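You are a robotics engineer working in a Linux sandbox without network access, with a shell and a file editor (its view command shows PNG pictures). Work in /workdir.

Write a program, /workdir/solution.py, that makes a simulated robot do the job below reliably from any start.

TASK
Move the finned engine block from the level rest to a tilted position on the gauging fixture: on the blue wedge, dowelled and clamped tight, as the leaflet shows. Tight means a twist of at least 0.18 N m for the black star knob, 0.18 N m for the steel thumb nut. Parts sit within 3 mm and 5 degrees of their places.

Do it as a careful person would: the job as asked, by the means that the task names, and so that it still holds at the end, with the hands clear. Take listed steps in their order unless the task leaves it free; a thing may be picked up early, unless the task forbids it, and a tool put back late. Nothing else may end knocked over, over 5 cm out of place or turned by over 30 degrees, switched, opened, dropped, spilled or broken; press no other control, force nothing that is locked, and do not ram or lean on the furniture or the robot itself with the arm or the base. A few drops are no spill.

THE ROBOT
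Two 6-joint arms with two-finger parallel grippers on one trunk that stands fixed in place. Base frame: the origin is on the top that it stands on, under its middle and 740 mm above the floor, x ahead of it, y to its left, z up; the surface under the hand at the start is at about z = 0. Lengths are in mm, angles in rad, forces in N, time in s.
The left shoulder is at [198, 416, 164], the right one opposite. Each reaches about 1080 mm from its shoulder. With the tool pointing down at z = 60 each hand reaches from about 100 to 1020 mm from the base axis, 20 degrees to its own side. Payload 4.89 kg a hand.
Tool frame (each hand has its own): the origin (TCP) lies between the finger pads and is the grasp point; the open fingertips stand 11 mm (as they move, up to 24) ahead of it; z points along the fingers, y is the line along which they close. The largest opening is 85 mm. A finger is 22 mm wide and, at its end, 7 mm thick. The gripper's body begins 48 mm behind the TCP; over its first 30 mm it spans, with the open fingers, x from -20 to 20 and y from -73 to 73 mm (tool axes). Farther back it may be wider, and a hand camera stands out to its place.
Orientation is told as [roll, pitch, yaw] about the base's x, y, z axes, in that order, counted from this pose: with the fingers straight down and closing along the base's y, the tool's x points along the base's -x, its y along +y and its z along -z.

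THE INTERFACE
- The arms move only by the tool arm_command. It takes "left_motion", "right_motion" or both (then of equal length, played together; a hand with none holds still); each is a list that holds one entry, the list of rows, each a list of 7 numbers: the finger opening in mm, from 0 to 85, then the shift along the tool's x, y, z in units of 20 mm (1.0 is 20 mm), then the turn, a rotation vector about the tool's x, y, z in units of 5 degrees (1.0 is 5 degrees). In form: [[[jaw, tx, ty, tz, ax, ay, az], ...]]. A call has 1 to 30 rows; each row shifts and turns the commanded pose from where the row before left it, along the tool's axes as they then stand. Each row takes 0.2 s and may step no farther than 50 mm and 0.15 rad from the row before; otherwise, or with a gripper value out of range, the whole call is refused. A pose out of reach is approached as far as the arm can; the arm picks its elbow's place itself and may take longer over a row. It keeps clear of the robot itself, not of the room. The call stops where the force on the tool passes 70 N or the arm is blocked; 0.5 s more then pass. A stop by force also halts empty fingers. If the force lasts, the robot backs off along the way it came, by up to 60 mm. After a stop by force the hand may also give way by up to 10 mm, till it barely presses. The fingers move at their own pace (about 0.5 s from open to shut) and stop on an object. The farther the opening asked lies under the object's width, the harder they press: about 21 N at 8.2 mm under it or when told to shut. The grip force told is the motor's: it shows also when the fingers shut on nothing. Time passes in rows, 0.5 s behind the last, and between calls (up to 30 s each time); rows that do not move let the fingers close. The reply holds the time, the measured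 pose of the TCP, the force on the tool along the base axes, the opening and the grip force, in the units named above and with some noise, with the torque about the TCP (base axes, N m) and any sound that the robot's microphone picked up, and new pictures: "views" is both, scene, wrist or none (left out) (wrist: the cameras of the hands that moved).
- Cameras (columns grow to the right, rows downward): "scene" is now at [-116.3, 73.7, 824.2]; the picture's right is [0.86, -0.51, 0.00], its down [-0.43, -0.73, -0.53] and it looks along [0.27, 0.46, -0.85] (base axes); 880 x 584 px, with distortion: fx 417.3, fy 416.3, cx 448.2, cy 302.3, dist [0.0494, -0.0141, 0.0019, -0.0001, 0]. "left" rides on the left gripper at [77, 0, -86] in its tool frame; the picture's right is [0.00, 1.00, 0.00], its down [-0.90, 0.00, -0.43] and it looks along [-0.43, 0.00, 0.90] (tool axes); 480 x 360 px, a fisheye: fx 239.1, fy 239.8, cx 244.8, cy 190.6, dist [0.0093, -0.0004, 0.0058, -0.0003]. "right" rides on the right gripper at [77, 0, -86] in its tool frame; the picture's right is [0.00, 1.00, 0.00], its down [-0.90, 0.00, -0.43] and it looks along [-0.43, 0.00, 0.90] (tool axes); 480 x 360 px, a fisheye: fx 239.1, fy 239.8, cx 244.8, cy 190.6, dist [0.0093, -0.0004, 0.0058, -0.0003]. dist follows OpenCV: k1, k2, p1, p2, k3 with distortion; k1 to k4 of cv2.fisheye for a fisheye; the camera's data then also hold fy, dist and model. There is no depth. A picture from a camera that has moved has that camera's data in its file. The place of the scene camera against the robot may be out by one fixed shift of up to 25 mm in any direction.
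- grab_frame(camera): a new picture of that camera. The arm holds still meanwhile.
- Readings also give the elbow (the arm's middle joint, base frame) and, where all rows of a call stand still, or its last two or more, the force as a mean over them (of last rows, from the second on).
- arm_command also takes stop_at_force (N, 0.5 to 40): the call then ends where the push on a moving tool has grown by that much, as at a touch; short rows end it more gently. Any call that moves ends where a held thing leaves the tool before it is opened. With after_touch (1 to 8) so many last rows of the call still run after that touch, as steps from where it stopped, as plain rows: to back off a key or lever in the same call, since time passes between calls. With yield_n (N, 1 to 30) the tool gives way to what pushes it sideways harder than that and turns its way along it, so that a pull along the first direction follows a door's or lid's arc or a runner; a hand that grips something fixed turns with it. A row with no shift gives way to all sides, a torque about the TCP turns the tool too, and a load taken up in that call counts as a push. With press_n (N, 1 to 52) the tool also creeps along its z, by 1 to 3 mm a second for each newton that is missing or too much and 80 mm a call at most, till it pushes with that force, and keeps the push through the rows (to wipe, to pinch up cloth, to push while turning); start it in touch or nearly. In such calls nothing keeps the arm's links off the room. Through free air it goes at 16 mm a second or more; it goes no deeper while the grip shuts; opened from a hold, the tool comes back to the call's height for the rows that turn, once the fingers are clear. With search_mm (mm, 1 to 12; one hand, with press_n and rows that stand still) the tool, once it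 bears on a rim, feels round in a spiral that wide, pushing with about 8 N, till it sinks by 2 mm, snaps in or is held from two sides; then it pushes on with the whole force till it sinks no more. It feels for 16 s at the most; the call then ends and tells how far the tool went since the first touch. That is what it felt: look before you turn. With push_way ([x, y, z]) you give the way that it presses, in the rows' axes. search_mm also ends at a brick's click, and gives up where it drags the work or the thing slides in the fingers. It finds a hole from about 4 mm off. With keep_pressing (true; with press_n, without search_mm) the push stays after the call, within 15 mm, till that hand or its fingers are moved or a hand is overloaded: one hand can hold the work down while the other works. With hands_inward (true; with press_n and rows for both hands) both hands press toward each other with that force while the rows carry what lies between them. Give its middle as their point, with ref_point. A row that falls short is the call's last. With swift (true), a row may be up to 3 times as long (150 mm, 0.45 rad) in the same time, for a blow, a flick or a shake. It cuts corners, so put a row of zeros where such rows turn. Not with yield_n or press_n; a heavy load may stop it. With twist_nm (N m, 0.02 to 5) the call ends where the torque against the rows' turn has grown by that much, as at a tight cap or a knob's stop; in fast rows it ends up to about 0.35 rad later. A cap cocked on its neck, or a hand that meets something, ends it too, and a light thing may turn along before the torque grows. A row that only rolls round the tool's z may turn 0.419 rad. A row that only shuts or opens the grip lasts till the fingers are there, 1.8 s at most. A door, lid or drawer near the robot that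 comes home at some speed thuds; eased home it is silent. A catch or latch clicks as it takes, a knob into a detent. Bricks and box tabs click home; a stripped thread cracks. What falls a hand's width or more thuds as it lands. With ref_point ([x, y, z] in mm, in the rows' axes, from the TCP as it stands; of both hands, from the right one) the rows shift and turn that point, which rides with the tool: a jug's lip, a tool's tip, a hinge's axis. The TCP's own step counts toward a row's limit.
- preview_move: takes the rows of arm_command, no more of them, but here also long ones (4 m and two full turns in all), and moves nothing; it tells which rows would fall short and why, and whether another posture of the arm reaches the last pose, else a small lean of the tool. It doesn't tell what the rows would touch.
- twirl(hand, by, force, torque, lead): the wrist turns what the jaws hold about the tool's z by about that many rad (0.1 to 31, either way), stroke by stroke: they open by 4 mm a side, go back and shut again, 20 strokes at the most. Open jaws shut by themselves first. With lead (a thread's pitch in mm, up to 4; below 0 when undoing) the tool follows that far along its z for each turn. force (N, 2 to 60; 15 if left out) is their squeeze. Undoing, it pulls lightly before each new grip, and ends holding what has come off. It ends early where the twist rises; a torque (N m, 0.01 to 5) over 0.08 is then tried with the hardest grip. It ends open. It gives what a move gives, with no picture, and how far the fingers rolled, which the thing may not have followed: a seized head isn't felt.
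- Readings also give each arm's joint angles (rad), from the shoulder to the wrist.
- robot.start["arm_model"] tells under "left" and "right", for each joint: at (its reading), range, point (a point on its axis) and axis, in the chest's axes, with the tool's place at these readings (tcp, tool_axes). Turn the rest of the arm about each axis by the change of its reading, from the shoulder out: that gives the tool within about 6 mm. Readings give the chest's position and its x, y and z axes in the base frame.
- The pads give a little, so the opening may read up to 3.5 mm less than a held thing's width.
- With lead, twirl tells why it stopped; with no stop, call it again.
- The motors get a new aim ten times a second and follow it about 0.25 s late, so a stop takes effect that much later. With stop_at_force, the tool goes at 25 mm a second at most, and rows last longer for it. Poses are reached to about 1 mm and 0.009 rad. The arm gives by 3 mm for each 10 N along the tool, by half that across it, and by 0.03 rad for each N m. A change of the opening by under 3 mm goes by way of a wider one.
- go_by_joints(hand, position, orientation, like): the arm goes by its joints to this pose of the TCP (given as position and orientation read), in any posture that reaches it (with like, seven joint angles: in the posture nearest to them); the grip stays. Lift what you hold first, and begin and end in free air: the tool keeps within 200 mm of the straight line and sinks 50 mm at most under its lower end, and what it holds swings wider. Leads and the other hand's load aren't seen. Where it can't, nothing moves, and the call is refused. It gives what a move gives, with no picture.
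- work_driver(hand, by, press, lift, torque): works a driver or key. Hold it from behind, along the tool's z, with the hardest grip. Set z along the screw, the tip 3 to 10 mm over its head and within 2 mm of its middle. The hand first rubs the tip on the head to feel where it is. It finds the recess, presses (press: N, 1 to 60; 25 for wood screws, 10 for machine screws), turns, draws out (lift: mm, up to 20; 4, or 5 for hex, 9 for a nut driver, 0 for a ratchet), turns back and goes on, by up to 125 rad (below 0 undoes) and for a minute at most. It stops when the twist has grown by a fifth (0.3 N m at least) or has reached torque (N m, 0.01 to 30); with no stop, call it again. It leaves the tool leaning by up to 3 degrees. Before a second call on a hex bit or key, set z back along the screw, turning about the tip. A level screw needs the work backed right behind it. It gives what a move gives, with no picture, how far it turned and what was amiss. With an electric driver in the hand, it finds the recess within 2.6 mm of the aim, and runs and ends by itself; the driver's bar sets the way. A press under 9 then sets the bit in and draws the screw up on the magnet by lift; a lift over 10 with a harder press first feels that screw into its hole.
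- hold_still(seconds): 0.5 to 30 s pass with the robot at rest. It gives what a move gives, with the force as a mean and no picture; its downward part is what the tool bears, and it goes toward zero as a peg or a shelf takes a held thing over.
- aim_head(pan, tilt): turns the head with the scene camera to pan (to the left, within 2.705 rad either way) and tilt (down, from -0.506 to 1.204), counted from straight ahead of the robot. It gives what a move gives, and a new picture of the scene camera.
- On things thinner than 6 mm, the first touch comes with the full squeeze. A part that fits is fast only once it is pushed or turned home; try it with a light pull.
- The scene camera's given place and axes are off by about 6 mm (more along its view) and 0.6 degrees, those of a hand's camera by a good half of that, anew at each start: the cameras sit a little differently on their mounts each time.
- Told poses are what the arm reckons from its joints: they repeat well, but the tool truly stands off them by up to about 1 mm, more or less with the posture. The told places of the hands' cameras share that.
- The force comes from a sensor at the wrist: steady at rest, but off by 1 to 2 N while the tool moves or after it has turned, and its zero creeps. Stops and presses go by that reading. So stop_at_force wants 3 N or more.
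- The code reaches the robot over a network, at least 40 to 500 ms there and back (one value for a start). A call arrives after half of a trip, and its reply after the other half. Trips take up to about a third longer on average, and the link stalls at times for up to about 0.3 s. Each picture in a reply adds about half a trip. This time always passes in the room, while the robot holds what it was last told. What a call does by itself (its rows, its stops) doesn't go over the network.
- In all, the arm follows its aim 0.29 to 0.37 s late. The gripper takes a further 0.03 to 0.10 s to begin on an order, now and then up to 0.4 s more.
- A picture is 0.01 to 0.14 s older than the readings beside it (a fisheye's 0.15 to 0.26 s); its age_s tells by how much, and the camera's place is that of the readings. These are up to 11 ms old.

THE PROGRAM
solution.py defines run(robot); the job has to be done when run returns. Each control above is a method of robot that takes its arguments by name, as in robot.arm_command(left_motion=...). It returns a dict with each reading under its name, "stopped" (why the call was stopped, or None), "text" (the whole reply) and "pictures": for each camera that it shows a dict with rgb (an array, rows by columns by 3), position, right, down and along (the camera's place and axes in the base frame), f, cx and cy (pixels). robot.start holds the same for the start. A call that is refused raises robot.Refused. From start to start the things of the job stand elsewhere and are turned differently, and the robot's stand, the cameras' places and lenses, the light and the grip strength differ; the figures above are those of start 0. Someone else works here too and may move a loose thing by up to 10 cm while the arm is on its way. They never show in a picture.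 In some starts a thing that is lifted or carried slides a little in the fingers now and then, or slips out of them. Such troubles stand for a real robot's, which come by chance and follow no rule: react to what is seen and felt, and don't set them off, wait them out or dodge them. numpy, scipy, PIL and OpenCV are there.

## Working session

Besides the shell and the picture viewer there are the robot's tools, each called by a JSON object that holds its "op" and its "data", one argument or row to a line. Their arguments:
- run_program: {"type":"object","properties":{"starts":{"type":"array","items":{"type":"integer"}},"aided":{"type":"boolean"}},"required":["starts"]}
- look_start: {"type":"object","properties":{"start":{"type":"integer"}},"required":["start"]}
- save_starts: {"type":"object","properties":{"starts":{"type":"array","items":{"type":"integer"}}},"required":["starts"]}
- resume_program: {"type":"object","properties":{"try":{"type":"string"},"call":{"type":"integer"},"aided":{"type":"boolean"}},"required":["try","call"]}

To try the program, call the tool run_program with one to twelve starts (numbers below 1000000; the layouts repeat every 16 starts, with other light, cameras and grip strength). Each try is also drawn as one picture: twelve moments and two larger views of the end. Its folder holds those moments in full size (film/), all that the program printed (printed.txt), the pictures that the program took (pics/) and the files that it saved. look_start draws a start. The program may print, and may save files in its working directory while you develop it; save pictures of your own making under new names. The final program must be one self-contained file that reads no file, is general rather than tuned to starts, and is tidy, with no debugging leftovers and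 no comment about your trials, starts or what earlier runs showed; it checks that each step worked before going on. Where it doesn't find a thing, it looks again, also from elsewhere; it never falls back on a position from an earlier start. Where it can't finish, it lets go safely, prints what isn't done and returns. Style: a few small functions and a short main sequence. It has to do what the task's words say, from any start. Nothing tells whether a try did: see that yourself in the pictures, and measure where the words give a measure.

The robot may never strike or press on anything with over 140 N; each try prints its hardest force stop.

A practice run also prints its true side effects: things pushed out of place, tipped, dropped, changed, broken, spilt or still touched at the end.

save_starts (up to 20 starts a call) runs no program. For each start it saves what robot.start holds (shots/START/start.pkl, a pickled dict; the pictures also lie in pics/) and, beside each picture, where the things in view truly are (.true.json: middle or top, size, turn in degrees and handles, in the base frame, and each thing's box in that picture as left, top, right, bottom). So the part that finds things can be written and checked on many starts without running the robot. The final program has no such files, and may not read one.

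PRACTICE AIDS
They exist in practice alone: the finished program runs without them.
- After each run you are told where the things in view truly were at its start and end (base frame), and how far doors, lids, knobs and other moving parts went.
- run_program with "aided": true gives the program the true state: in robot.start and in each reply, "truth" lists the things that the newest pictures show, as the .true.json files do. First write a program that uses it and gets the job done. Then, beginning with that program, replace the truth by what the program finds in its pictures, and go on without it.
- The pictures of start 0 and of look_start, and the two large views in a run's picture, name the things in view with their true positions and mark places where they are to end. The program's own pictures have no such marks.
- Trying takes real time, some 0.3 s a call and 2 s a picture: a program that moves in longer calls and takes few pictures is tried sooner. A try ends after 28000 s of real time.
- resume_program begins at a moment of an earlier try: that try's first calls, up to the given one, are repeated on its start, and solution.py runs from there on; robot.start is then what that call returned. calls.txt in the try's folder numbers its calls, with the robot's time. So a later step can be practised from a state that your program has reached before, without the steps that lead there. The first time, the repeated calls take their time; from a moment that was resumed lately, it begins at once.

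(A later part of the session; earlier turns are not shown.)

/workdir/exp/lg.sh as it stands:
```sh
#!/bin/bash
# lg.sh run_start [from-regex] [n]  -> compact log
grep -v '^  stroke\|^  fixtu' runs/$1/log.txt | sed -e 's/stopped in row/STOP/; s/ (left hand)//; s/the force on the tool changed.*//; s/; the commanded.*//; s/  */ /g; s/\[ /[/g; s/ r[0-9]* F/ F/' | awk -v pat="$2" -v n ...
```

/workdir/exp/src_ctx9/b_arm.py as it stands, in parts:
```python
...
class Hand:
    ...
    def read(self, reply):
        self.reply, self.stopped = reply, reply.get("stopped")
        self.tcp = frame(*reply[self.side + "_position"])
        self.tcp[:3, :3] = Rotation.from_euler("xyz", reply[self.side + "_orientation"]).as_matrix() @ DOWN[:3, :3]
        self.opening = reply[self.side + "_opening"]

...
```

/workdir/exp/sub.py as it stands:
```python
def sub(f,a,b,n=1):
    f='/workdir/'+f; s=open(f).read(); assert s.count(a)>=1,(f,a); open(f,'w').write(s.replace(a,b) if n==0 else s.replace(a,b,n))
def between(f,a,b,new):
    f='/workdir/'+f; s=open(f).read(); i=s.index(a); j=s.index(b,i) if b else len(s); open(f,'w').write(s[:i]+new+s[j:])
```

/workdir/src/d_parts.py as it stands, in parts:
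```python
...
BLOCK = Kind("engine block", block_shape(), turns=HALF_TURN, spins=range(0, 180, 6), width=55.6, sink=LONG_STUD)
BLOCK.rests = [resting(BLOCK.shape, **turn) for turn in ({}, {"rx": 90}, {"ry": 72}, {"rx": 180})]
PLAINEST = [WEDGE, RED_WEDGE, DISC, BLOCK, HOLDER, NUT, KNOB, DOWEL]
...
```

{"op": "run_program", "data": {
  "starts": [17,18,19,20,21,22,24,26,27,28,31,25],
  "aided": true
}}

```text
start 17: the program ran to its end; ended at 2196 s after 1226 calls; force stops 0; side effects: none; picture: runs/043_start17/film.png
truly, at the start (base frame, mm): blue tilt wedge middle [260.0, 187.0, 50.0], turned -90.0 degrees; steel dowel middle [496.0, 904.0, 18.0], turned 91.0 degrees; steel dowel middle [451.0, 708.0, 18.0], turned 122.0 degrees; finned engine block middle [231.0, 825.0, 28.0], turned 39.0 degrees; brass clamp disc middle [421.0, 641.0, 8.0], turned -38.0 degrees; steel thumb nut middle [256.0, 890.0, 9.0], turned -83.0 degrees; black star knob middle [156.0, 908.0, 13.0], turned 110.0 degrees; hinge pin middle [385.0, -63.0, 47.0], turned -90.0 degrees; dowel holder middle [330.0, 840.0, 8.0], turned -90.0 degrees; nylon washer middle [320.0, -37.0, 21.0], turned -90.0 degrees; red tilt wedge middle [365.0, 194.0, 58.0], turned -90.0 degrees; nylon washer middle [320.0, -89.0, 21.0], turned -90.0 degrees; hinge pin middle [385.0, -167.0, 47.0], turned -90.0 degrees; flanged bush middle [255.0, -37.0, 18.0], turned -90.0 degrees; peg board middle [320.0, -115.0, 13.0], turned -90.0 degrees; red locking cap middle [320.0, -141.0, 18.0], turned 0.0 degrees
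truly, at the end (base frame, mm): blue tilt wedge middle [285.0, 462.0, 66.0], turned -90.0 degrees; steel dowel middle [285.0, 525.0, 79.0], turned 130.0 degrees; steel dowel middle [285.0, 451.0, 53.0], turned -156.0 degrees; finned engine block middle [284.0, 476.0, 97.0], turned -90.0 degrees; brass clamp disc middle [284.0, 462.0, 136.0], turned -81.0 degrees; steel thumb nut middle [285.0, 400.0, 33.0], turned -96.0 degrees; black star knob middle [285.0, 456.0, 156.0], turned 15.0 degrees
The block is set up on the blue wedge, dowelled and clamped tight. drops 9

start 18: the program ran to its end; ended at 1936 s after 1045 calls; force stops 0; side effects: none; picture: runs/043_start18/film.png
truly, at the start (base frame, mm): blue tilt wedge middle [260.0, 187.0, 50.0], turned -90.0 degrees; steel dowel middle [163.0, 714.0, 18.0], turned -36.0 degrees; steel dowel middle [195.0, 674.0, 18.0], turned 22.0 degrees; finned engine block middle [384.0, 658.0, 39.0], turned 87.0 degrees; brass clamp disc middle [205.0, 791.0, 8.0], turned 100.0 degrees; steel thumb nut middle [193.0, 894.0, 9.0], turned -135.0 degrees; black star knob middle [504.0, 749.0, 13.0], turned 162.0 degrees; hinge pin middle [385.0, -63.0, 47.0], turned -90.0 degrees; nylon washer middle [320.0, -37.0, 21.0], turned -90.0 degrees; red tilt wedge middle [365.0, 194.0, 58.0], turned -90.0 degrees; nylon washer middle [320.0, -89.0, 21.0], turned -90.0 degrees; dowel holder middle [330.0, 840.0, 8.0], turned -90.0 degrees; flanged bush middle [255.0, -37.0, 18.0], turned -90.0 degrees; hinge pin middle [385.0, -167.0, 47.0], turned -90.0 degrees; flanged bush middle [255.0, -89.0, 18.0], turned -90.0 degrees; peg board middle [320.0, -115.0, 13.0], turned -90.0 degrees
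truly, at the end (base frame, mm): blue tilt wedge middle [284.0, 462.0, 66.0], turned -90.0 degrees; steel dowel middle [285.0, 524.0, 79.0], turned -63.0 degrees; steel dowel middle [285.0, 450.0, 53.0], turned -11.0 degrees; finned engine block middle [228.0, 897.0, 39.0], turned -150.0 degrees; brass clamp disc middle [480.0, 881.0, 8.0], turned 75.0 degrees; steel thumb nut middle [285.0, 400.0, 33.0], turned 177.0 degrees; black star knob middle [504.0, 749.0, 13.0], turned 162.0 degrees
Stopped, as the engine block has been moved. Not done: engine block, clamp disc, star knob drops 5

start 19: the program ran to its end; ended at 5360 s after 2605 calls; force stops 0; side effects: none; picture: runs/043_start19/film.png
truly, at the start (base frame, mm): blue tilt wedge middle [260.0, 187.0, 50.0], turned -90.0 degrees; steel dowel middle [189.0, 632.0, 18.0], turned 123.0 degrees; steel dowel middle [222.0, 800.0, 18.0], turned -53.0 degrees; finned engine block middle [280.0, 692.0, 63.0], turned 142.0 degrees; brass clamp disc middle [403.0, 949.0, 8.0], turned 78.0 degrees; steel thumb nut middle [187.0, 870.0, 9.0], turned 82.0 degrees; black star knob middle [84.0, 720.0, 13.0], turned -105.0 degrees; dowel holder middle [330.0, 840.0, 8.0], turned -90.0 degrees; hinge pin middle [385.0, -63.0, 47.0], turned -90.0 degrees; nylon washer middle [320.0, -37.0, 21.0], turned -90.0 degrees; nylon washer middle [320.0, -89.0, 21.0], turned -90.0 degrees; flanged bush middle [255.0, -37.0, 18.0], turned -90.0 degrees; hinge pin middle [385.0, -167.0, 47.0], turned -90.0 degrees; red locking cap middle [320.0, -141.0, 18.0], turned 0.0 degrees; peg board middle [320.0, -115.0, 13.0], turned -90.0 degrees; flanged bush middle [255.0, -89.0, 18.0], turned -90.0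 degrees
truly, at the end (base frame, mm): blue tilt wedge middle [285.0, 462.0, 66.0], turned -90.0 degrees; steel dowel middle [285.0, 524.0, 79.0], turned 103.0 degrees; steel dowel middle [285.0, 451.0, 53.0], turned 0.0 degrees; finned engine block middle [286.0, 475.0, 97.0], turned 90.0 degrees; brass clamp disc middle [285.0, 460.0, 141.0], turned -75.0 degrees; steel thumb nut middle [285.0, 400.0, 33.0], turned -150.0 degrees; black star knob middle [285.0, 454.0, 160.0], turned 31.0 degrees
Stopped, as the parts would not go into their places. Not done: star knob drops 6

start 20: the program ran to its end; ended at 2052 s after 995 calls; force stops 0; side effects: none; picture: runs/043_start20/film.png
truly, at the start (base frame, mm): blue tilt wedge middle [260.0, 187.0, 50.0], turned -90.0 degrees; steel dowel middle [167.0, 551.0, 18.0], turned -80.0 degrees; steel dowel middle [96.0, 815.0, 18.0], turned -149.0 degrees; finned engine block middle [261.0, 454.0, 55.0], turned -68.0 degrees; brass clamp disc middle [158.0, 776.0, 8.0], turned -163.0 degrees; steel thumb nut middle [499.0, 737.0, 9.0], turned 52.0 degrees; black star knob middle [170.0, 624.0, 13.0], turned 51.0 degrees; dowel holder middle [330.0, 840.0, 8.0], turned -90.0 degrees; hinge pin middle [385.0, -63.0, 47.0], turned -90.0 degrees; nylon washer middle [320.0, -37.0, 21.0], turned -90.0 degrees; nylon washer middle [320.0, -89.0, 21.0], turned -90.0 degrees; flanged bush middle [255.0, -37.0, 18.0], turned -90.0 degrees; hinge pin middle [385.0, -167.0, 47.0], turned -90.0 degrees; red locking cap middle [320.0, -141.0, 18.0], turned 0.0 degrees; flanged bush middle [255.0, -89.0, 18.0], turned -90.0 degrees; peg board middle [320.0, -115.0, 13.0], turned -90.0 degrees
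truly, at the end (base frame, mm): blue tilt wedge middle [285.0, 462.0, 66.0], turned -90.0 degrees; steel dowel middle [286.0, 525.0, 79.0], turned 26.0 degrees; steel dowel middle [285.0, 451.0, 53.0], turned 148.0 degrees; finned engine block middle [286.0, 476.0, 97.0], turned -90.0 degrees; brass clamp disc middle [286.0, 462.0, 136.0], turned 122.0 degrees; steel thumb nut middle [285.0, 400.0, 33.0], turned -26.0 degrees; black star knob middle [285.0, 456.0, 156.0], turned -86.0 degrees
The block is set up on the blue wedge, dowelled and clamped tight. drops 8

start 21: the program ran to its end; ended at 1614 s after 776 calls; force stops 0; side effects: none; picture: runs/043_start21/film.png
truly, at the start (base frame, mm): blue tilt wedge middle [260.0, 187.0, 50.0], turned -90.0 degrees; steel dowel middle [399.0, 1041.0, 18.0], turned 149.0 degrees; steel dowel middle [445.0, 631.0, 18.0], turned -90.0 degrees; finned engine block middle [243.0, 480.0, 55.0], turned 60.0 degrees; brass clamp disc middle [99.0, 656.0, 8.0], turned -73.0 degrees; steel thumb nut middle [242.0, 867.0, 9.0], turned -52.0 degrees; black star knob middle [519.0, 921.0, 13.0], turned -7.0 degrees; hinge pin middle [385.0, -63.0, 47.0], turned -90.0 degrees; nylon washer middle [320.0, -37.0, 21.0], turned -90.0 degrees; red tilt wedge middle [365.0, 194.0, 58.0], turned -90.0 degrees; nylon washer middle [320.0, -89.0, 21.0], turned -90.0 degrees; flanged bush middle [255.0, -37.0, 18.0], turned -90.0 degrees; dowel holder middle [330.0, 840.0, 8.0], turned -90.0 degrees; flanged bush middle [255.0, -89.0, 18.0], turned -90.0 degrees; hinge pin middle [385.0, -167.0, 47.0], turned -90.0 degrees; peg board middle [320.0, -115.0, 13.0], turned -90.0 degrees
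truly, at the end (base frame, mm): blue tilt wedge middle [285.0, 462.0, 66.0], turned -90.0 degrees; steel dowel middle [285.0, 451.0, 53.0], turned 94.0 degrees; steel dowel middle [285.0, 525.0, 79.0], turned -65.0 degrees; finned engine block middle [200.0, 860.0, 39.0], turned -89.0 degrees; brass clamp disc middle [281.0, 1001.0, 8.0], turned -103.0 degrees; steel thumb nut middle [285.0, 400.0, 33.0], turned 149.0 degrees
Stopped, as the engine block is not where it was expected. Not done: engine block, clamp disc, star knob drops 4

start 22: the program ran to its end; ended at 1740 s after 840 calls; force stops 0; side effects: tilt disc was dropped, not set down; tilt block was dropped, not set down; picture: runs/043_start22/film.png
truly, at the start (base frame, mm): blue tilt wedge middle [210.0, 187.0, 50.0], turned -90.0 degrees; steel dowel middle [226.0, 963.0, 18.0], turned 96.0 degrees; steel dowel middle [389.0, 600.0, 18.0], turned 68.0 degrees; finned engine block middle [441.0, 760.0, 28.0], turned -86.0 degrees; brass clamp disc middle [75.0, 765.0, 8.0], turned -72.0 degrees; steel thumb nut middle [504.0, 825.0, 9.0], turned 38.0 degrees; black star knob middle [301.0, 848.0, 13.0], turned 117.0 degrees; hinge pin middle [335.0, -63.0, 47.0], turned -90.0 degrees; nylon washer middle [270.0, -37.0, 21.0], turned -90.0 degrees; red tilt wedge middle [315.0, 194.0, 58.0], turned -90.0 degrees; nylon washer middle [270.0, -89.0, 21.0], turned -90.0 degrees; hinge pin middle [335.0, -167.0, 47.0], turned -90.0 degrees; flanged bush middle [205.0, -37.0, 18.0], turned -90.0 degrees; peg board middle [270.0, -115.0, 13.0], turned -90.0 degrees; red locking cap middle [270.0, -141.0, 18.0], turned 0.0 degrees; flanged bush middle [205.0, -89.0, 18.0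], turned -90.0 degrees
truly, at the end (base frame, mm): blue tilt wedge middle [236.0, 462.0, 66.0], turned -90.0 degrees; steel dowel middle [236.0, 451.0, 53.0], turned -43.0 degrees; steel dowel middle [236.0, 525.0, 79.0], turned 51.0 degrees; brass clamp disc middle [521.0, 200.0, 8.0], turned -155.0 degrees; steel thumb nut middle [235.0, 400.0, 33.0], turned 2.0 degrees; black star knob middle [405.0, 627.0, 13.0], turned 83.0 degrees
Stopped, as the engine block is not where it was expected. Not done: engine block, clamp disc, star knob drops 5

start 24: the program ran to its end; ended at 1830 s after 827 calls; force stops 0; side effects: none; picture: runs/043_start24/film.png
truly, at the start (base frame, mm): blue tilt wedge middle [260.0, 187.0, 50.0], turned -90.0 degrees; steel dowel middle [73.0, 735.0, 18.0], turned -146.0 degrees; steel dowel middle [356.0, 622.0, 18.0], turned -174.0 degrees; finned engine block middle [260.0, 488.0, 55.0], turned 0.0 degrees; brass clamp disc middle [403.0, 910.0, 8.0], turned 147.0 degrees; steel thumb nut middle [374.0, 982.0, 9.0], turned 61.0 degrees; black star knob middle [137.0, 773.0, 13.0], turned 111.0 degrees; hinge pin middle [385.0, -63.0, 47.0], turned -90.0 degrees; nylon washer middle [320.0, -37.0, 21.0], turned -90.0 degrees; nylon washer middle [320.0, -89.0, 21.0], turned -90.0 degrees; flanged bush middle [255.0, -37.0, 18.0], turned -90.0 degrees; hinge pin middle [385.0, -167.0, 47.0], turned -90.0 degrees; red tilt wedge middle [365.0, 194.0, 58.0], turned -90.0 degrees; flanged bush middle [255.0, -89.0, 18.0], turned -90.0 degrees; peg board middle [320.0, -115.0, 13.0], turned -90.0 degrees; red locking cap middle [320.0, -141.0, 18.0], turned 0.0 degrees
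truly, at the end (base frame, mm): blue tilt wedge middle [284.0, 462.0, 66.0], turned -90.0 degrees; steel dowel middle [285.0, 524.0, 79.0], turned 161.0 degrees; steel dowel middle [285.0, 451.0, 53.0], turned 17.0 degrees; finned engine block middle [285.0, 476.0, 97.0], turned 90.0 degrees; brass clamp disc middle [284.0, 462.0, 136.0], turned 48.0 degrees; steel thumb nut middle [285.0, 400.0, 33.0], turned -95.0 degrees; black star knob middle [284.0, 455.0, 156.0], turned 76.0 degrees
The block is set up on the blue wedge, dowelled and clamped tight. drops 6

start 26: the program ran to its end; ended at 1878 s after 1071 calls; force stops 0; side effects: none; picture: runs/043_start26/film.png
truly, at the start (base frame, mm): blue tilt wedge middle [260.0, 187.0, 50.0], turned -90.0 degrees; steel dowel middle [123.0, 593.0, 18.0], turned -66.0 degrees; steel dowel middle [379.0, 550.0, 6.0], turned 102.0 degrees; finned engine block middle [272.0, 934.0, 39.0], turned 92.0 degrees; brass clamp disc middle [430.0, 608.0, 8.0], turned 159.0 degrees; steel thumb nut middle [102.0, 656.0, 9.0], turned 8.0 degrees; black star knob middle [186.0, 787.0, 13.0], turned 80.0 degrees; hinge pin middle [385.0, -63.0, 47.0], turned -90.0 degrees; dowel holder middle [330.0, 840.0, 8.0], turned -90.0 degrees; nylon washer middle [320.0, -37.0, 21.0], turned -90.0 degrees; hinge pin middle [385.0, -167.0, 47.0], turned -90.0 degrees; nylon washer middle [320.0, -89.0, 21.0], turned -90.0 degrees; red tilt wedge middle [365.0, 194.0, 58.0], turned -90.0 degrees; peg board middle [320.0, -115.0, 13.0], turned -90.0 degrees; red locking cap middle [320.0, -141.0, 18.0], turned 0.0 degrees; flanged bush middle [255.0, -37.0, 18.0], turned -90.0 degrees
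truly, at the end (base frame, mm): blue tilt wedge middle [285.0, 462.0, 66.0], turned -90.0 degrees; steel dowel middle [285.0, 524.0, 79.0], turned -42.0 degrees; steel dowel middle [285.0, 451.0, 53.0], turned -7.0 degrees; finned engine block middle [285.0, 476.0, 97.0], turned 90.0 degrees; brass clamp disc middle [285.0, 461.0, 136.0], turned 156.0 degrees; steel thumb nut middle [285.0, 400.0, 33.0], turned 170.0 degrees; black star knob middle [285.0, 455.0, 156.0], turned -46.0 degrees
The block is set up on the blue wedge, dowelled and clamped tight. drops 6

start 27: the program ran to its end; ended at 2499 s after 1382 calls; force stops 0; side effects: tilt block was dropped, not set down; tilt disc was dropped, not set down; picture: runs/043_start27/film.png
truly, at the start (base frame, mm): blue tilt wedge middle [260.0, 187.0, 50.0], turned -90.0 degrees; steel dowel middle [248.0, 897.0, 18.0], turned 103.0 degrees; steel dowel middle [397.0, 680.0, 18.0], turned -76.0 degrees; finned engine block middle [383.0, 481.0, 46.0], turned -80.0 degrees; brass clamp disc middle [134.0, 625.0, 8.0], turned -137.0 degrees; steel thumb nut middle [395.0, 609.0, 9.0], turned -148.0 degrees; black star knob middle [314.0, 949.0, 13.0], turned 8.0 degrees; hinge pin middle [385.0, -63.0, 47.0], turned -90.0 degrees; nylon washer middle [320.0, -37.0, 21.0], turned -90.0 degrees; dowel holder middle [330.0, 840.0, 8.0], turned -90.0 degrees; nylon washer middle [320.0, -89.0, 21.0], turned -90.0 degrees; flanged bush middle [255.0, -37.0, 18.0], turned -90.0 degrees; red tilt wedge middle [365.0, 194.0, 58.0], turned -90.0 degrees; hinge pin middle [385.0, -167.0, 47.0], turned -90.0 degrees; flanged bush middle [255.0, -89.0, 18.0], turned -90.0 degrees; peg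 board middle [320.0, -115.0, 13.0], turned -90.0 degrees
truly, at the end (base frame, mm): blue tilt wedge middle [285.0, 462.0, 66.0], turned -90.0 degrees; steel dowel middle [285.0, 451.0, 53.0], turned -58.0 degrees; steel dowel middle [285.0, 524.0, 79.0], turned 82.0 degrees; finned engine block middle [204.0, 836.0, 39.0], turned 125.0 degrees; brass clamp disc middle [520.0, 120.0, 24.0], turned -151.0 degrees; steel thumb nut middle [285.0, 400.0, 33.0], turned 98.0 degrees; black star knob middle [314.0, 949.0, 13.0], turned 8.0 degrees
Stopped, as the engine block is not where it was expected. Not done: engine block, clamp disc, star knob drops 9

start 28: the program ran to its end; ended at 1316 s after 631 calls; force stops 0; side effects: none; picture: runs/043_start28/film.png
truly, at the start (base frame, mm): blue tilt wedge middle [260.0, 187.0, 50.0], turned -90.0 degrees; steel dowel middle [143.0, 648.0, 18.0], turned -68.0 degrees; steel dowel middle [336.0, 928.0, 18.0], turned 142.0 degrees; finned engine block middle [419.0, 679.0, 28.0], turned -79.0 degrees; brass clamp disc middle [402.0, 916.0, 8.0], turned -147.0 degrees; steel thumb nut middle [121.0, 596.0, 9.0], turned 114.0 degrees; black star knob middle [436.0, 809.0, 13.0], turned -120.0 degrees; dowel holder middle [330.0, 840.0, 8.0], turned -90.0 degrees; hinge pin middle [385.0, -63.0, 47.0], turned -90.0 degrees; nylon washer middle [320.0, -37.0, 21.0], turned -90.0 degrees; red tilt wedge middle [365.0, 194.0, 58.0], turned -90.0 degrees; nylon washer middle [320.0, -89.0, 21.0], turned -90.0 degrees; flanged bush middle [255.0, -37.0, 18.0], turned -90.0 degrees; flanged bush middle [255.0, -89.0, 18.0], turned -90.0 degrees; hinge pin middle [385.0, -167.0, 47.0],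 turned -90.0 degrees; peg board middle [320.0, -115.0, 13.0], turned -90.0 degrees
truly, at the end (base frame, mm): blue tilt wedge middle [285.0, 462.0, 66.0], turned -90.0 degrees; steel dowel middle [285.0, 525.0, 79.0], turned -115.0 degrees; steel dowel middle [285.0, 451.0, 53.0], turned 77.0 degrees; finned engine block middle [285.0, 476.0, 97.0], turned -91.0 degrees; brass clamp disc middle [285.0, 462.0, 136.0], turned 139.0 degrees; steel thumb nut middle [285.0, 400.0, 33.0], turned -61.0 degrees; black star knob middle [285.0, 456.0, 156.0], turned 116.0 degrees
The block is set up on the blue wedge, dowelled and clamped tight. drops 3

start 31: the program ran to its end; ended at 1020 s after 552 calls; force stops 0; side effects: none; picture: runs/043_start31/film.png
truly, at the start (base frame, mm): blue tilt wedge middle [260.0, -213.0, 50.0], turned -90.0 degrees; steel dowel middle [286.0, 558.0, 18.0], turned 63.0 degrees; steel dowel middle [397.0, 193.0, 18.0], turned 47.0 degrees; finned engine block middle [281.0, 473.0, 49.0], turned -142.0 degrees; brass clamp disc middle [97.0, 244.0, 8.0], turned -161.0 degrees; steel thumb nut middle [427.0, 264.0, 9.0], turned 146.0 degrees; black star knob middle [470.0, 487.0, 13.0], turned 170.0 degrees; dowel holder middle [330.0, 440.0, 8.0], turned -90.0 degrees; leaflet middle [614.0, 139.0, 133.0], turned -90.0 degrees; red tilt wedge middle [365.0, -206.0, 58.0], turned -90.0 degrees
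truly, at the end (base frame, mm): blue tilt wedge middle [285.0, 62.0, 66.0], turned -90.0 degrees; steel dowel middle [284.0, 51.0, 53.0], turned 167.0 degrees; steel dowel middle [285.0, 124.0, 79.0], turned 19.0 degrees; finned engine block middle [284.0, 76.0, 97.0], turned 90.0 degrees; brass clamp disc middle [284.0, 62.0, 136.0], turned 169.0 degrees; steel thumb nut middle [285.0, 0.0, 33.0], turned 75.0 degrees; black star knob middle [285.0, 55.0, 156.0], turned 77.0 degrees
truly, parts that move: blue mailer right inner wall turns from 90 (shut) to 0 (open) degrees: 0 at the start, 0 to 0 on the way, 0 at the end; blue mailer right lid wing turns from 90 (shut) to 0 (open) degrees: 0 at the start, 0 to 0 on the way, 0 at the end; blue mailer right back ear turns from 90 (shut) to 0 (open) degrees: 0 at the start, 0 to 0 on the way, 0 at the end; blue mailer right wall top turns from 90 (shut) to 0 (open) degrees: 0 at the start, 0 to 0 on the way, 0 at the end; blue mailer right outer wall turns from 90 (shut) to 0 (open) degrees: -0 at the start, -0 to -0 on the way, -0 at the end; blue mailer right front ear turns from 90 (shut) to 0 (open) degrees: -0 at the start, -0 to -0 on the way, -0 at the end
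The block is set up on the blue wedge, dowelled and clamped tight. drops 2

start 25: the program ran to its end; ended at 1794 s after 971 calls; force stops 0; side effects: none; picture: runs/043_start25/film.png
truly, at the start (base frame, mm): blue tilt wedge middle [260.0, 187.0, 50.0], turned -90.0 degrees; steel dowel middle [389.0, 626.0, 18.0], turned 67.0 degrees; steel dowel middle [173.0, 700.0, 18.0], turned 168.0 degrees; finned engine block middle [321.0, 515.0, 55.0], turned -45.0 degrees; brass clamp disc middle [204.0, 891.0, 8.0], turned -13.0 degrees; steel thumb nut middle [482.0, 966.0, 9.0], turned -21.0 degrees; black star knob middle [432.0, 758.0, 13.0], turned 123.0 degrees; hinge pin middle [385.0, -63.0, 47.0], turned -90.0 degrees; nylon washer middle [320.0, -37.0, 21.0], turned -90.0 degrees; dowel holder middle [330.0, 840.0, 8.0], turned -90.0 degrees; hinge pin middle [385.0, -167.0, 47.0], turned -90.0 degrees; nylon washer middle [320.0, -89.0, 21.0], turned -90.0 degrees; red locking cap middle [320.0, -141.0, 18.0], turned 0.0 degrees; peg board middle [320.0, -115.0, 13.0], turned -90.0 degrees; flanged bush middle [255.0, -37.0, 18.0], turned -90.0 degrees; red tilt wedge middle [365.0, 194.0, 58.0], turned -90.0 degrees
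truly, at the end (base frame, mm): blue tilt wedge middle [285.0, 462.0, 66.0], turned -90.0 degrees; steel dowel middle [285.0, 524.0, 79.0], turned -12.0 degrees; steel dowel middle [285.0, 451.0, 53.0], turned -156.0 degrees; finned engine block middle [285.0, 476.0, 97.0], turned 90.0 degrees; brass clamp disc middle [285.0, 462.0, 136.0], turned -129.0 degrees; steel thumb nut middle [285.0, 400.0, 33.0], turned -144.0 degrees; black star knob middle [285.0, 456.0, 156.0], turned 77.0 degrees
The block is set up on the blue wedge, dowelled and clamped tight. drops 9
```

```bash
cd /workdir; for s in 18 21 27; do echo == $s; exp/lg.sh 043_start$s | grep -v '^ travel' | tail -32 | cut -c1-150; done
```

```text
== 18
take engine block 0.28 [-0.03 1.95 0.28 0.97 0.01 0.31] c901 t1647 F[-1.2 1.2 -3.6] jaw 72.4 
TROUBLE the engine block has been moved c901 t1647 F[-1.2 1.2 -3.6] jaw 72.4 
 sought engine block ['0.25 (730,979)', '0.25 (709,975)', '0.32 (354,590)', '0.34 (233,890)']
 found engine block 0.35 (0.35) 4 [231.8 891. 39.1 33.5 0. ]
 truth [[228.0, 897.0, 39.0, 108.0]]
 unsure 0.37 [222.7 894.6 59.2 29.9 72. ]
 sought engine block ['0.42 (216,890)', '0.32 (238,904)', '0.26 (214,888)', '0.30 (228,890)']
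inspect engine block 0.37 [222.7 894.6 59.2 29.9 72. ] seat [-358.62 -94.09 -144.49 -88.17 31.11 85.1 ] c935 t1712 F[1.9 -1.1 4.8] jaw 85.2 
grip engine block seat w56 take 10.6 leave 11.3 lean 10 12
take engine block 0.18 [0.08 -0.35 0.23 0.1 -0. -0.04] c939 t1724 F[0.5 0.8 3.5] jaw 72.4 
TROUBLE the engine block has been moved c939 t1724 F[0.5 0.8 3.5] jaw 72.4 
 sought engine block ['0.43 (228,896)', '0.29 (316,598)', '0.37 (242,904)', '0.51 (704,-313)']
 found engine block 0.51 (0.46) 3 [686.6 -346.2 59.6 -118.2 72. ]
TROUBLE the hand finds no place to look from c966 t1757 F[0.8 -1.1 -1.6] jaw 85.2 
 sought engine block ['0.37 (190,874)', '0.05 (708,156)', '0.28 (688,856)', '0.13 (697,766)']
 found engine block 0.37 (0.21) 4 [222.6 892.6 59.6 30.1 72. ]
 truth [[228.0, 897.0, 39.0, 108.0]]
 unsure 0.40 [221.8 895.5 59.7 29.3 72. ]
 sought engine block ['0.38 (238,902)', '0.38 (238,902)', '0.38 (238,902)', '0.28 (234,895)']
inspect engine block 0.40 [221.8 895.5 59.7 29.3 72. ] seat [-359.82 -95.1 -144.46 -87.79 31.28 84.76] c995 t1820 F[1.5 -1.6 0.7] jaw 85.2 
grip engine block seat w56 take 8.5 leave 11.5 lean 30 12
take engine block 0.24 [0.26 2.09 -0.61 -0.19 0.01 -0.06] c1000 t1835 F[0.9 -1.5 3.8] jaw 72.4 
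TROUBLE the engine block has been moved c1000 t1835 F[0.9 -1.5 3.8] jaw 72.4 
 sought engine block ['0.26 (730,978)', '0.26 (353,590)', '0.36 (232,890)', '0.33 (232,899)']
 found engine block 0.36 (0.35) 4 [232.3 890.9 39. 33.7 0. ]
 truth [[228.0, 897.0, 39.0, 108.0]]
 unsure 0.38 [222.6 894.4 59.4 30.1 72. ]
 sought engine block ['0.37 (217,894)', '0.32 (224,899)', '0.28 (241,901)', '0.45 (216,890)']
inspect engine block 0.38 [222.6 894.4 59.4 30.1 72. ] seat [-358.34 -94.06 -144.17 -88.33 31.04 85.26] c1035 t1909 F[0.5 -1. -2.8] jaw 85.2 
grip engine block seat w56 take 8.0 leave 11.5 lean 30 12
take engine block 0.19 [-0.21 -0.42 -0.61 0.16 -0. -0.05] c1039 t1920 F[-0.8 0.8 -4.3] jaw 72.4 
TROUBLE the engine block has been moved c1039 t1920 F[-0.8 0.8 -4.3] jaw 72.4 
== 21
 sought engine block ['0.09 (762,858)', '0.07 (771,882)', '0.13 (765,870)', '0.08 (720,845)']
inspect engine block 0.28 [740. 988.3 58.2 -9.2 50.9] seat [-458.62 425.61 -193.96 -53.26 21.29 68.78] c633 t1286 F[1.2 -0.1 0.5] jaw 85.2 
TROUBLE the engine block is not where it was expected c633 t1286 F[1.2 -0.1 0.5] jaw 85.2 
 sought engine block ['0.32 (353,595)', '0.38 (196,849)', '0.15 (522,-472)', '0.08 (529,-103)']
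 found engine block 0.52 (0.52) 1 [737.1 990.2 61.7 -7.1 51.9]
 truth [[200.0, 860.0, 39.0, 108.0]]
 unsure 0.37 [733.8 990.4 59.2 -4.5 57.4]
 sought engine block ['0.35 (723,857)', '0.06 (780,863)', '0.16 (721,852)', '0.15 (769,862)']
inspect engine block 0.37 [733.8 990.4 59.2 -4.5 57.4] seat [-462.05 416.87 -190.24 -57.65 27.88 69.26] c669 t1367 F[0.7 -0.1 0.9] jaw 85.2 
grip engine block rest72 w56 take -9.8 leave 12.0 lean 120 1
TROUBLE the left hand finds no free way c670 t1377 F[0.5 0.1 0.5] jaw 72.3 
 sought engine block ['0.14 (199,816)', '0.09 (625,1099)', '0.50 (718,990)', '0.15 (715,160)']
 found engine block 0.57 (0.57) 1 [729.6 991.9 57.4 -7. 47.4]
 truth [[200.0, 860.0, 39.0, 108.0]]
 unsure 0.00 [284.7 477.3 97. -89.9 19.8]
 sought engine block ['0.17 (725,834)', '0.15 (698,880)', '0.09 (738,857)', '0.14 (698,957)']
inspect engine block 0.00 [284.7 477.3 97. -89.9 19.8] seat [0. 0. 0. 0. 0. 0.] c706 t1449 F[-0.6 0.3 0.1] jaw 85.2 
TROUBLE the engine block is not where it was expected c706 t1449 F[-0.6 0.3 0.1] jaw 85.2 
 sought engine block ['0.31 (282,-294)', '0.30 (282,-271)', '0.08 (707,991)', '0.07 (482,1104)']
 found engine block 0.31 (0.28) 4 [282.3 -294.3 38.8 0.5 0. ]
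 truth [[200.0, 860.0, 39.0, 108.0]]
 unsure 0.29 [277.6 -294.5 39.2 -0.9 0. ]
 sought engine block ['0.19 (293,-197)', '0.20 (269,-196)', '0.22 (211,-169)', '0.14 (355,-196)']
inspect engine block 0.29 [277.6 -294.5 39.2 -0.9 0. ] seat [758.78 -7.96 209.91 -15.41 -15.65 88.07] c737 t1518 F[-2.5 -0.3 -0.9] jaw 85.2 
TROUBLE the engine block is not where it was expected c737 t1518 F[-2.5 -0.3 -0.9] jaw 85.2 
 sought engine block ['0.30 (353,600)', '0.28 (198,861)', '0.20 (704,871)', '0.23 (202,859)']
 found engine block 0.57 (0.57) 1 [280.2 -293.7 36. -4.2 10.5]
 truth [[200.0, 860.0, 39.0, 108.0]]
 unsure 0.21 [278.8 -294.6 34.8 -4.2 8.6]
 sought engine block ['0.41 (251,-177)', '0.22 (290,-225)', '0.41 (251,-177)', '0.42 (251,-177)']
inspect engine block 0.21 [278.8 -294.6 34.8 -4.2 8.6] seat [755.02 -8.63 204.43 -10.86 -7.45 84.69] c772 t1597 F[0.6 0.2 -0.2] jaw 85.2 
TROUBLE the engine block is not where it was expected c772 t1597 F[0.6 0.2 -0.2] jaw 85.2 
== 27
inspect engine block 0.19 [168.5 886.2 56.3 124.7 76.4] seat [-339.03 -94.77 -137.16 110.56 21.51 -98.86] c1244 t2203 F[0.3 0.1 -0.3] jaw 85.2 
TROUBLE the engine block is not where it was expected c1244 t2203 F[0.3 0.1 -0.3] jaw 85.2 
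 sought engine block ['0.23 (204,836)', '0.36 (204,834)', '0.25 (725,973)']
 found engine block 0.37 (0.37) 1 [167.7 888.2 59.1 124.5 72.5]
 truth [[204.0, 836.0, 39.0, 108.0]]
 unsure 0.17 [168.4 887.6 57.8 120.9 74.6]
 sought engine block ['0.29 (222,822)', '0.30 (213,831)', '0.27 (250,833)', '0.26 (219,821)']
inspect engine block 0.17 [168.4 887.6 57.8 120.9 74.6] seat [-340.8 -94.91 -137.41 108.79 22.09 -100.97] c1276 t2270 F[0. -0.2 0.2] jaw 85.2 
TROUBLE the engine block is not where it was expected c1276 t2270 F[0. -0.2 0.2] jaw 85.2 
 sought clamp disc ['0.54 (515,126)']
 found clamp disc 0.54 (0.53) 3 [519.2 120. 24.6 -58.2 90. ]
 sought engine block ['0.36 (203,834)', '0.28 (228,799)', '0.30 (355,587)']
 found engine block 0.36 (0.36) 1 [167.5 888.3 58.7 126.6 73. ]
 truth [[204.0, 836.0, 39.0, 108.0]]
 unsure 0.17 [168.7 886.9 56.4 122. 75.5]
 sought engine block ['0.31 (236,837)', '0.26 (232,791)', '0.30 (212,831)', '0.30 (233,801)']
inspect engine block 0.17 [168.7 886.9 56.4 122. 75.5] seat [-339.81 -94.39 -138.01 109.44 22.26 -99.85] c1311 t2344 F[-0.3 0.2 -0.2] jaw 85.2 
TROUBLE the engine block is not where it was expected c1311 t2344 F[-0.3 0.2 -0.2] jaw 85.2 
 sought engine block ['0.22 (194,846)', '0.13 (713,144)', '0.25 (190,862)', '0.31 (190,840)']
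 found engine block 0.42 (0.42) 1 [167.5 888.5 57.8 124. 72.2]
 truth [[204.0, 836.0, 39.0, 108.0]]
 unsure 0.15 [167.5 888.2 58.6 124.5 73. ]
 sought engine block ['0.26 (222,807)', '0.28 (272,750)', '0.14 (195,834)', '0.30 (232,801)']
inspect engine block 0.15 [167.5 888.2 58.6 124.5 73. ] seat [-341.36 -96.18 -137.98 107.37 20.23 -101.98] c1345 t2413 F[0.3 -0.2 0.7] jaw 85.2 
TROUBLE the engine block is not where it was expected c1345 t2413 F[0.3 -0.2 0.7] jaw 85.2 
 sought engine block ['0.37 (208,827)', '0.36 (198,840)', '-0.36 (187,858)']
 found engine block 0.45 (0.45) 1 [166.3 890.2 59.7 123.9 70.5]
 truth [[204.0, 836.0, 39.0, 108.0]]
 unsure 0.16 [167.6 888.2 58.9 125.2 73.3]
 sought engine block ['0.30 (222,825)', '0.31 (210,833)', '0.37 (225,818)', '0.25 (236,810)']
inspect engine block 0.16 [167.6 888.2 58.9 125.2 73.3] seat [-341.38 -96.3 -137.41 107.91 19.82 -101.76] c1377 t2480 F[0.3 0.3 -0.4] jaw 85.2 
TROUBLE the engine block is not where it was expected c1377 t2480 F[0.3 0.3 -0.4] jaw 85.2 
```

```bash
cd /workdir && python3 - <<'E'
exec(open('exp/sub.py').read())
sub('src/d_parts.py', '{"ry": 72}', '{"ry": 108}')
E
echo == 22; exp/lg.sh 043_start22 | grep -v '^ travel' | grep -n -A26 'DROP engine' | cut -c1-150 | head -50; echo == 19;  exp/lg.sh 043_start19 'FITTED engine' | grep -v '^ travel' | head -70 | cut -c1-150
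```

```text
== 22
178:DROP engine block [450. 777. 180.] c585 t1161 F[0.3 0. -0.5] jaw 0.0 the held thing left the tool (harness) 
179- astray [-0.27 -0.19 0.1 0.07 0.2 -0.01] [-1. 0.13 1.88 2.01 1.57 1.69] left joints allow a turn about the tool's z of: [4.712, -1.222] hardest pr
180-TROUBLE the left hand was stopped on its way: the held thing left the tool (harness) c585 t1161 F[0.3 0. -0.5] jaw 0.0 the held thing left the too
181- sought engine block ['0.21 (295,586)', '0.43 (506,749)', '0.23 (270,581)', '0.30 (527,795)']
182- found engine block 0.43 (0.23) 4 [506.9 749.8 38.9 95.7 0. ]
183- truth [[514.0, 754.0, 40.0, 106.0]]
184- unsure 0.31 [507.1 753.6 37. 99.9 5.4]
185- sought engine block ['0.30 (526,734)', '0.33 (514,745)', '0.23 (529,784)', '0.28 (516,759)']
186-inspect engine block 0.31 [507.1 753.6 37. 99.9 5.4] seat [-229.63 274.02 -148.89 23. 2.04 -168.28] c622 t1241 F[2.3 -2.3 -3.3] jaw 85.2 
187-TROUBLE the engine block is not where it was expected c622 t1241 F[2.3 -2.3 -3.3] jaw 85.2 
188- sought engine block ['0.27 (499,792)', '0.12 (654,989)', '0.09 (505,1111)', '0.36 (528,743)']
189- found engine block 0.38 (0.38) 1 [510.4 750. 41. 97.4 7.8]
190- truth [[514.0, 754.0, 40.0, 106.0]]
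191- unsure 0.41 [231.5 476. 96.7 -96.4 20. ]
192- sought engine block ['0.32 (515,747)', '0.14 (511,767)', '0.24 (540,752)', '0.28 (518,742)']
193-inspect engine block 0.41 [231.5 476. 96.7 -96.4 20. ] seat [0.65 -2.15 0.31 2.18 0.01 -5.98] c655 t1318 F[-0.1 -0.5 -0.4] jaw 85.2 
194- truth [[514.0, 754.0, 40.0, 106.0]]
195- unsure 0.22 [236.8 475.1 96.8 -89.2 20. ]
196- sought engine block ['0.16 (205,600)', '0.08 (286,604)', '0.23 (298,572)', '0.23 (298,572)']
197-inspect engine block 0.22 [236.8 475.1 96.8 -89.2 20. ] seat [1.36 1.48 0.69 -0.3 0.02 0.8 ] c661 t1333 F[-1.1 0.5 0.8] jaw 85.2 
198-TROUBLE the engine block is not where it was expected c661 t1333 F[-1.1 0.5 0.8] jaw 85.2 
199- sought engine block ['0.21 (298,591)', '0.23 (512,763)', '0.20 (275,556)', '-0.06 (540,-183)']
200- found engine block 0.27 (0.27) 1 [235.4 479. 96.6 -91.6 20. ]
201- truth [[514.0, 754.0, 40.0, 106.0]]
202- unsure 0.23 [236.7 479.2 91.3 -90.2 26. ]
203- sought engine block ['0.21 (205,598)', '0.25 (297,583)', '0.17 (198,591)', '0.17 (198,591)']
204-inspect engine block 0.23 [236.7 479.2 91.3 -90.2 26. ] seat [-4.66 1.09 -5.62 -0.77 5.95 -0.14] c695 t1410 F[0.4 -0.9 -1.5] jaw 85.2 
== 19
FITTED engine block c795 t1725 F[1.7 0.8 0.1] jaw 85.3 
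 truth [[403.0, 949.0, 8.0, 0.0]]
inspect clamp disc 0.88 [402.8 948.6 8. 1.5 0. ] seat [-410.45 117.94 -285.66 -15.92 -15.5 90.45] c802 t1740 F[0.6 0.3 0.7] jaw 85.3 
grip clamp disc seat w50 take 12.0 leave 8.2 lean 0 7
take clamp disc 0.86 [0.1 0.14 -0.01 -0. 0. -0.02] c805 t1745 F[-0.4 0.3 0.5] jaw 65.2 
 shut [-0.05 -0.02 0.34 -0.29 0.12 0.26] c808 t1752 F[0.9 0.2 -0.3] jaw 50.0 
 hold [0.71 0.61 0.55 0.53 0.61 0.51 0.51] [0.11 0.08 0.04 -0.02 0. -0.09] c810 t1755 F[0.4 0.1 -2.3] jaw 50.0 
DROP clamp disc [434. 697. 195.] c813 t1762 F[1.7 0.1 -0.5] jaw 0.0 the held thing left the tool (harness) 
 astray [-127.33 141.36 64.82 6.62 5.04 -27.06] [-0.86 -0.04 2.02 2.04 1.7 -0.08] left joints allow a turn about the tool's z of: [2.967, -3.142]
TROUBLE the left hand was stopped on its way: the held thing left the tool (harness) c813 t1762 F[1.7 0.1 -0.5] jaw 0.0 the held thing left the tool (
 sought clamp disc ['0.88 (425,653)']
 found clamp disc 0.88 (0.44) 3 [425.1 653.7 8.2 179.6 180. ]
 sought star knob ['0.66 (447,769)']
 found star knob 0.66 (0.57) 4 [438.9 764.1 15.3 -144.9 53.4]
 truth None
inspect clamp disc 0.75 [425.3 653.5 7.6 176.8 180. ] seat [-138.04 140.36 -171.15 -112.91 119.41 -19.87] c850 t1841 F[-0.7 -0.9 0.5] jaw 85.3 
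grip clamp disc rest90 w50 take 0.5 leave 11.9 lean 160 10
take clamp disc 0.57 [-0.08 -0.07 -0.01 -0. 0. 0. ] c853 t1846 F[2.3 -0.6 1.1] jaw 65.2 
 shut [-0.32 -0.17 -1.67 -0.32 0.12 -0.09] c856 t1854 F[-0.7 -1.6 4.9] jaw 48.2 
 hold [0.33 0.21 0.22 0.06 0.16 0.06 0.08] [0.08 -0.06 0.06 0.01 0.02 0.09] c858 t1856 F[-0.8 -0.6 -2.8] jaw 48.2 
 hold [0.4 0.32 0.17 0.17 0.23 0.17 0.2 ] [-0.03 0.06 0.03 -0. 0.02 1.03] c862 t1866 F[-8.2 1. 0.7] jaw 48.2 
 over [-23.67 -0.02 -0.19 -0.36 -0.01 -0.42] c864 t1869 F[-0.5 0.1 -2.2] jaw 48.2 
 touch 0.7 [-0.69 -0.31 0.07 0.08 -0.11 0.12] c865 t1872 F[0.6 0. 0.3] jaw 48.2 STOP 8: 
 truth [[576.0, 771.0, 25.0, 90.0]]
 unsure 0.29 [560.6 760.3 24.7 144.4 90. ]
 sought clamp disc ['0.55 (572,777)']
inspect clamp disc 0.55 [576.4 771.3 24.7 -58.9 90. ] seat [-257.79 287.38 -204.49 -29.11 67.94 20.39] c875 t1893 F[5.3 -1.5 -3.2] jaw 85.3 
grip clamp disc rest90 w50 take 0.7 leave 11.9 lean 160 8
take clamp disc 0.57 [-0.02 -0.18 -1.04 0.45 -0.13 -0. ] c879 t1903 F[0.5 -0.1 0.4] jaw 65.2 
 shut [-0.04 0.37 0.12 -0.18 0.19 0.04] c882 t1910 F[-0.2 0.6 -0.3] jaw 0.0 
TROUBLE the fingers missed the clamp disc c883 t1912 F[-0.1 0.5 -0.2] jaw 65.5 
 sought clamp disc ['0.95 (610,694)']
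 found clamp disc 0.95 (0.17) 3 [610.6 694.9 7.5 -0.3 0. ]
 truth [[614.0, 694.0, 8.0, 180.0]]
inspect clamp disc 0.77 [614.4 694.5 7.3 179.3 180. ] seat [-176.33 329.46 -185.44 -115.64 117.11 -20.35] c923 t2001 F[5.7 -1.5 -2.4] jaw 85.3 
grip clamp disc rest90 w50 take 0.3 leave 11.9 lean 160 9
take clamp disc 0.57 [0.13 -0.11 -0.01 0. 0. -0.02] c927 t2009 F[9.1 -1.6 -2.1] jaw 65.2 
 shut [0.12 -0.13 -2.72 0.19 -0.27 -0.28] c930 t2016 F[-0.8 1.2 7.2] jaw 48.2 
TROUBLE the clamp disc did not come along: STOP 4: the held thing left the tool
 sought clamp disc ['0.82 (618,695)']
 found clamp disc 0.82 (0.59) 3 [618.3 695.7 7.5 -179.4 180. ]
 truth [[618.0, 695.0, 8.0, 180.0]]
inspect clamp disc 0.72 [618.4 695.6 7.7 179.7 180. ] seat [-177.5 333.43 -185.45 -116.05 116.76 -20.42] c968 t2096 F[-4.3 0.2 -0.3] jaw 85.0 
grip clamp disc rest90 w50 take 0.3 leave 11.9 lean 160 9
take clamp disc 0.54 [0.25 0.12 -0.01 0. 0. 0.03] c972 t2103 F[-0.2 0. -0.1] jaw 65.9 
 shut [-0.68 0.09 -3.71 0.07 -0.1 -0.3 ] c975 t2111 F[-0.9 -0.7 7.1] jaw 47.9 
TROUBLE the clamp disc did not come along: STOP 5: the held thing left the tool
 sought clamp disc ['0.74 (616,689)']
 found clamp disc 0.74 (0.58) 3 [616.1 689.5 7.6 -179.5 180. ]
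 truth None
inspect clamp disc 0.69 [616.4 690.2 7.7 179.8 180. ] seat [-172.43 331.42 -183.64 -116.23 116.61 -20.45] c1014 t2192 F[-4.6 0.5 -0.6] jaw 85.3 
grip clamp disc rest90 w50 take 0.2 leave 11.9 lean 160 9
take clamp disc 0.56 [0.3 0.04 -0.01 0. 0. 0.02] c1018 t2201 F[0.5 0. 0.6] jaw 65.9 
 shut [0.3 0.3 -0.38 -0.15 -0.39 0.36] c1021 t2208 F[0.1 0.4 0.1] jaw 49.0 
 hold [0.46 0.34 0.25 0.18 0.24 0.07 0.13] [-0.14 0.16 -0.06 -0.01 0.03 -0.28] c1023 t2211 F[0.1 0.5 -2.6] jaw 49.0 
DROP clamp disc [575. 723. 55.] c1026 t2218 F[-4.7 0.7 1.4] jaw 0.0 the held thing left the tool (harness) 
 astray [6.97 -8.07 28.71 -14.62 -4.39 49.35] [-1. 0.61 1.6 1.64 0.97 -0.68] left joints allow a turn about the tool's z of: [2.269, -3.665]
TROUBLE the left hand was stopped on its way: the held thing left the tool (harness) c1026 t2218 F[-4.7 0.7 1.4] jaw 0.0 the held thing left the tool 
 sought clamp disc ['0.88 (576,694)']
 found clamp disc 0.88 (0.39) 3 [576.4 694.4 7.5 -0.1 0. ]
 truth [[579.0, 694.0, 8.0, 180.0]]
inspect clamp disc 0.69 [579.2 694.5 7.7 -179.2 180. ] seat [-176.48 294.23 -185.03 -117.22 115.74 -20.63] c1063 t2296 F[1. -0.5 -2.4] jaw 85.3 
grip clamp disc rest90 w50 take 0.3 leave 11.9 lean 160 8
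take clamp disc 0.56 [-0.11 0.29 -0.01 0. 0. 0.02] c1068 t2308 F[4.7 -0.7 -1.1] jaw 66.2 
 shut [0.15 0.13 -0.04 0.09 0.01 -0.08] c1071 t2315 F[-0.4 -0.2 0.2] jaw 49.0 
 hold [0.46 0.33 0.21 0.22 0.27 0.06 0.1 ] [-0.04 0.12 0.02 0. 0.01 -0.13] c1073 t2318 F[0. -0.1 -3.1] jaw 49.0 
 hold [0.42 0.31 0.3 0.28 0.35 0.31 0.28] [0.18 0.02 -0.02 -0. 0.04 0.15] c1077 t2327 F[-8.6 1.1 -1.2] jaw 49.0 
 over [-24.23 0.19 -0.05 0.34 -0.06 -0.19] c1079 t2331 F[0.2 0. -2.2] jaw 49.0 
 touch -0.7 [0.7 -0.23 -0.47 -0.09 0.05 0.28] c1080 t2333 F[-0.3 -0.1 -1.8] jaw 48.2 STOP 8: 
 truth [[563.0, 761.0, 25.0, 90.0]]
```

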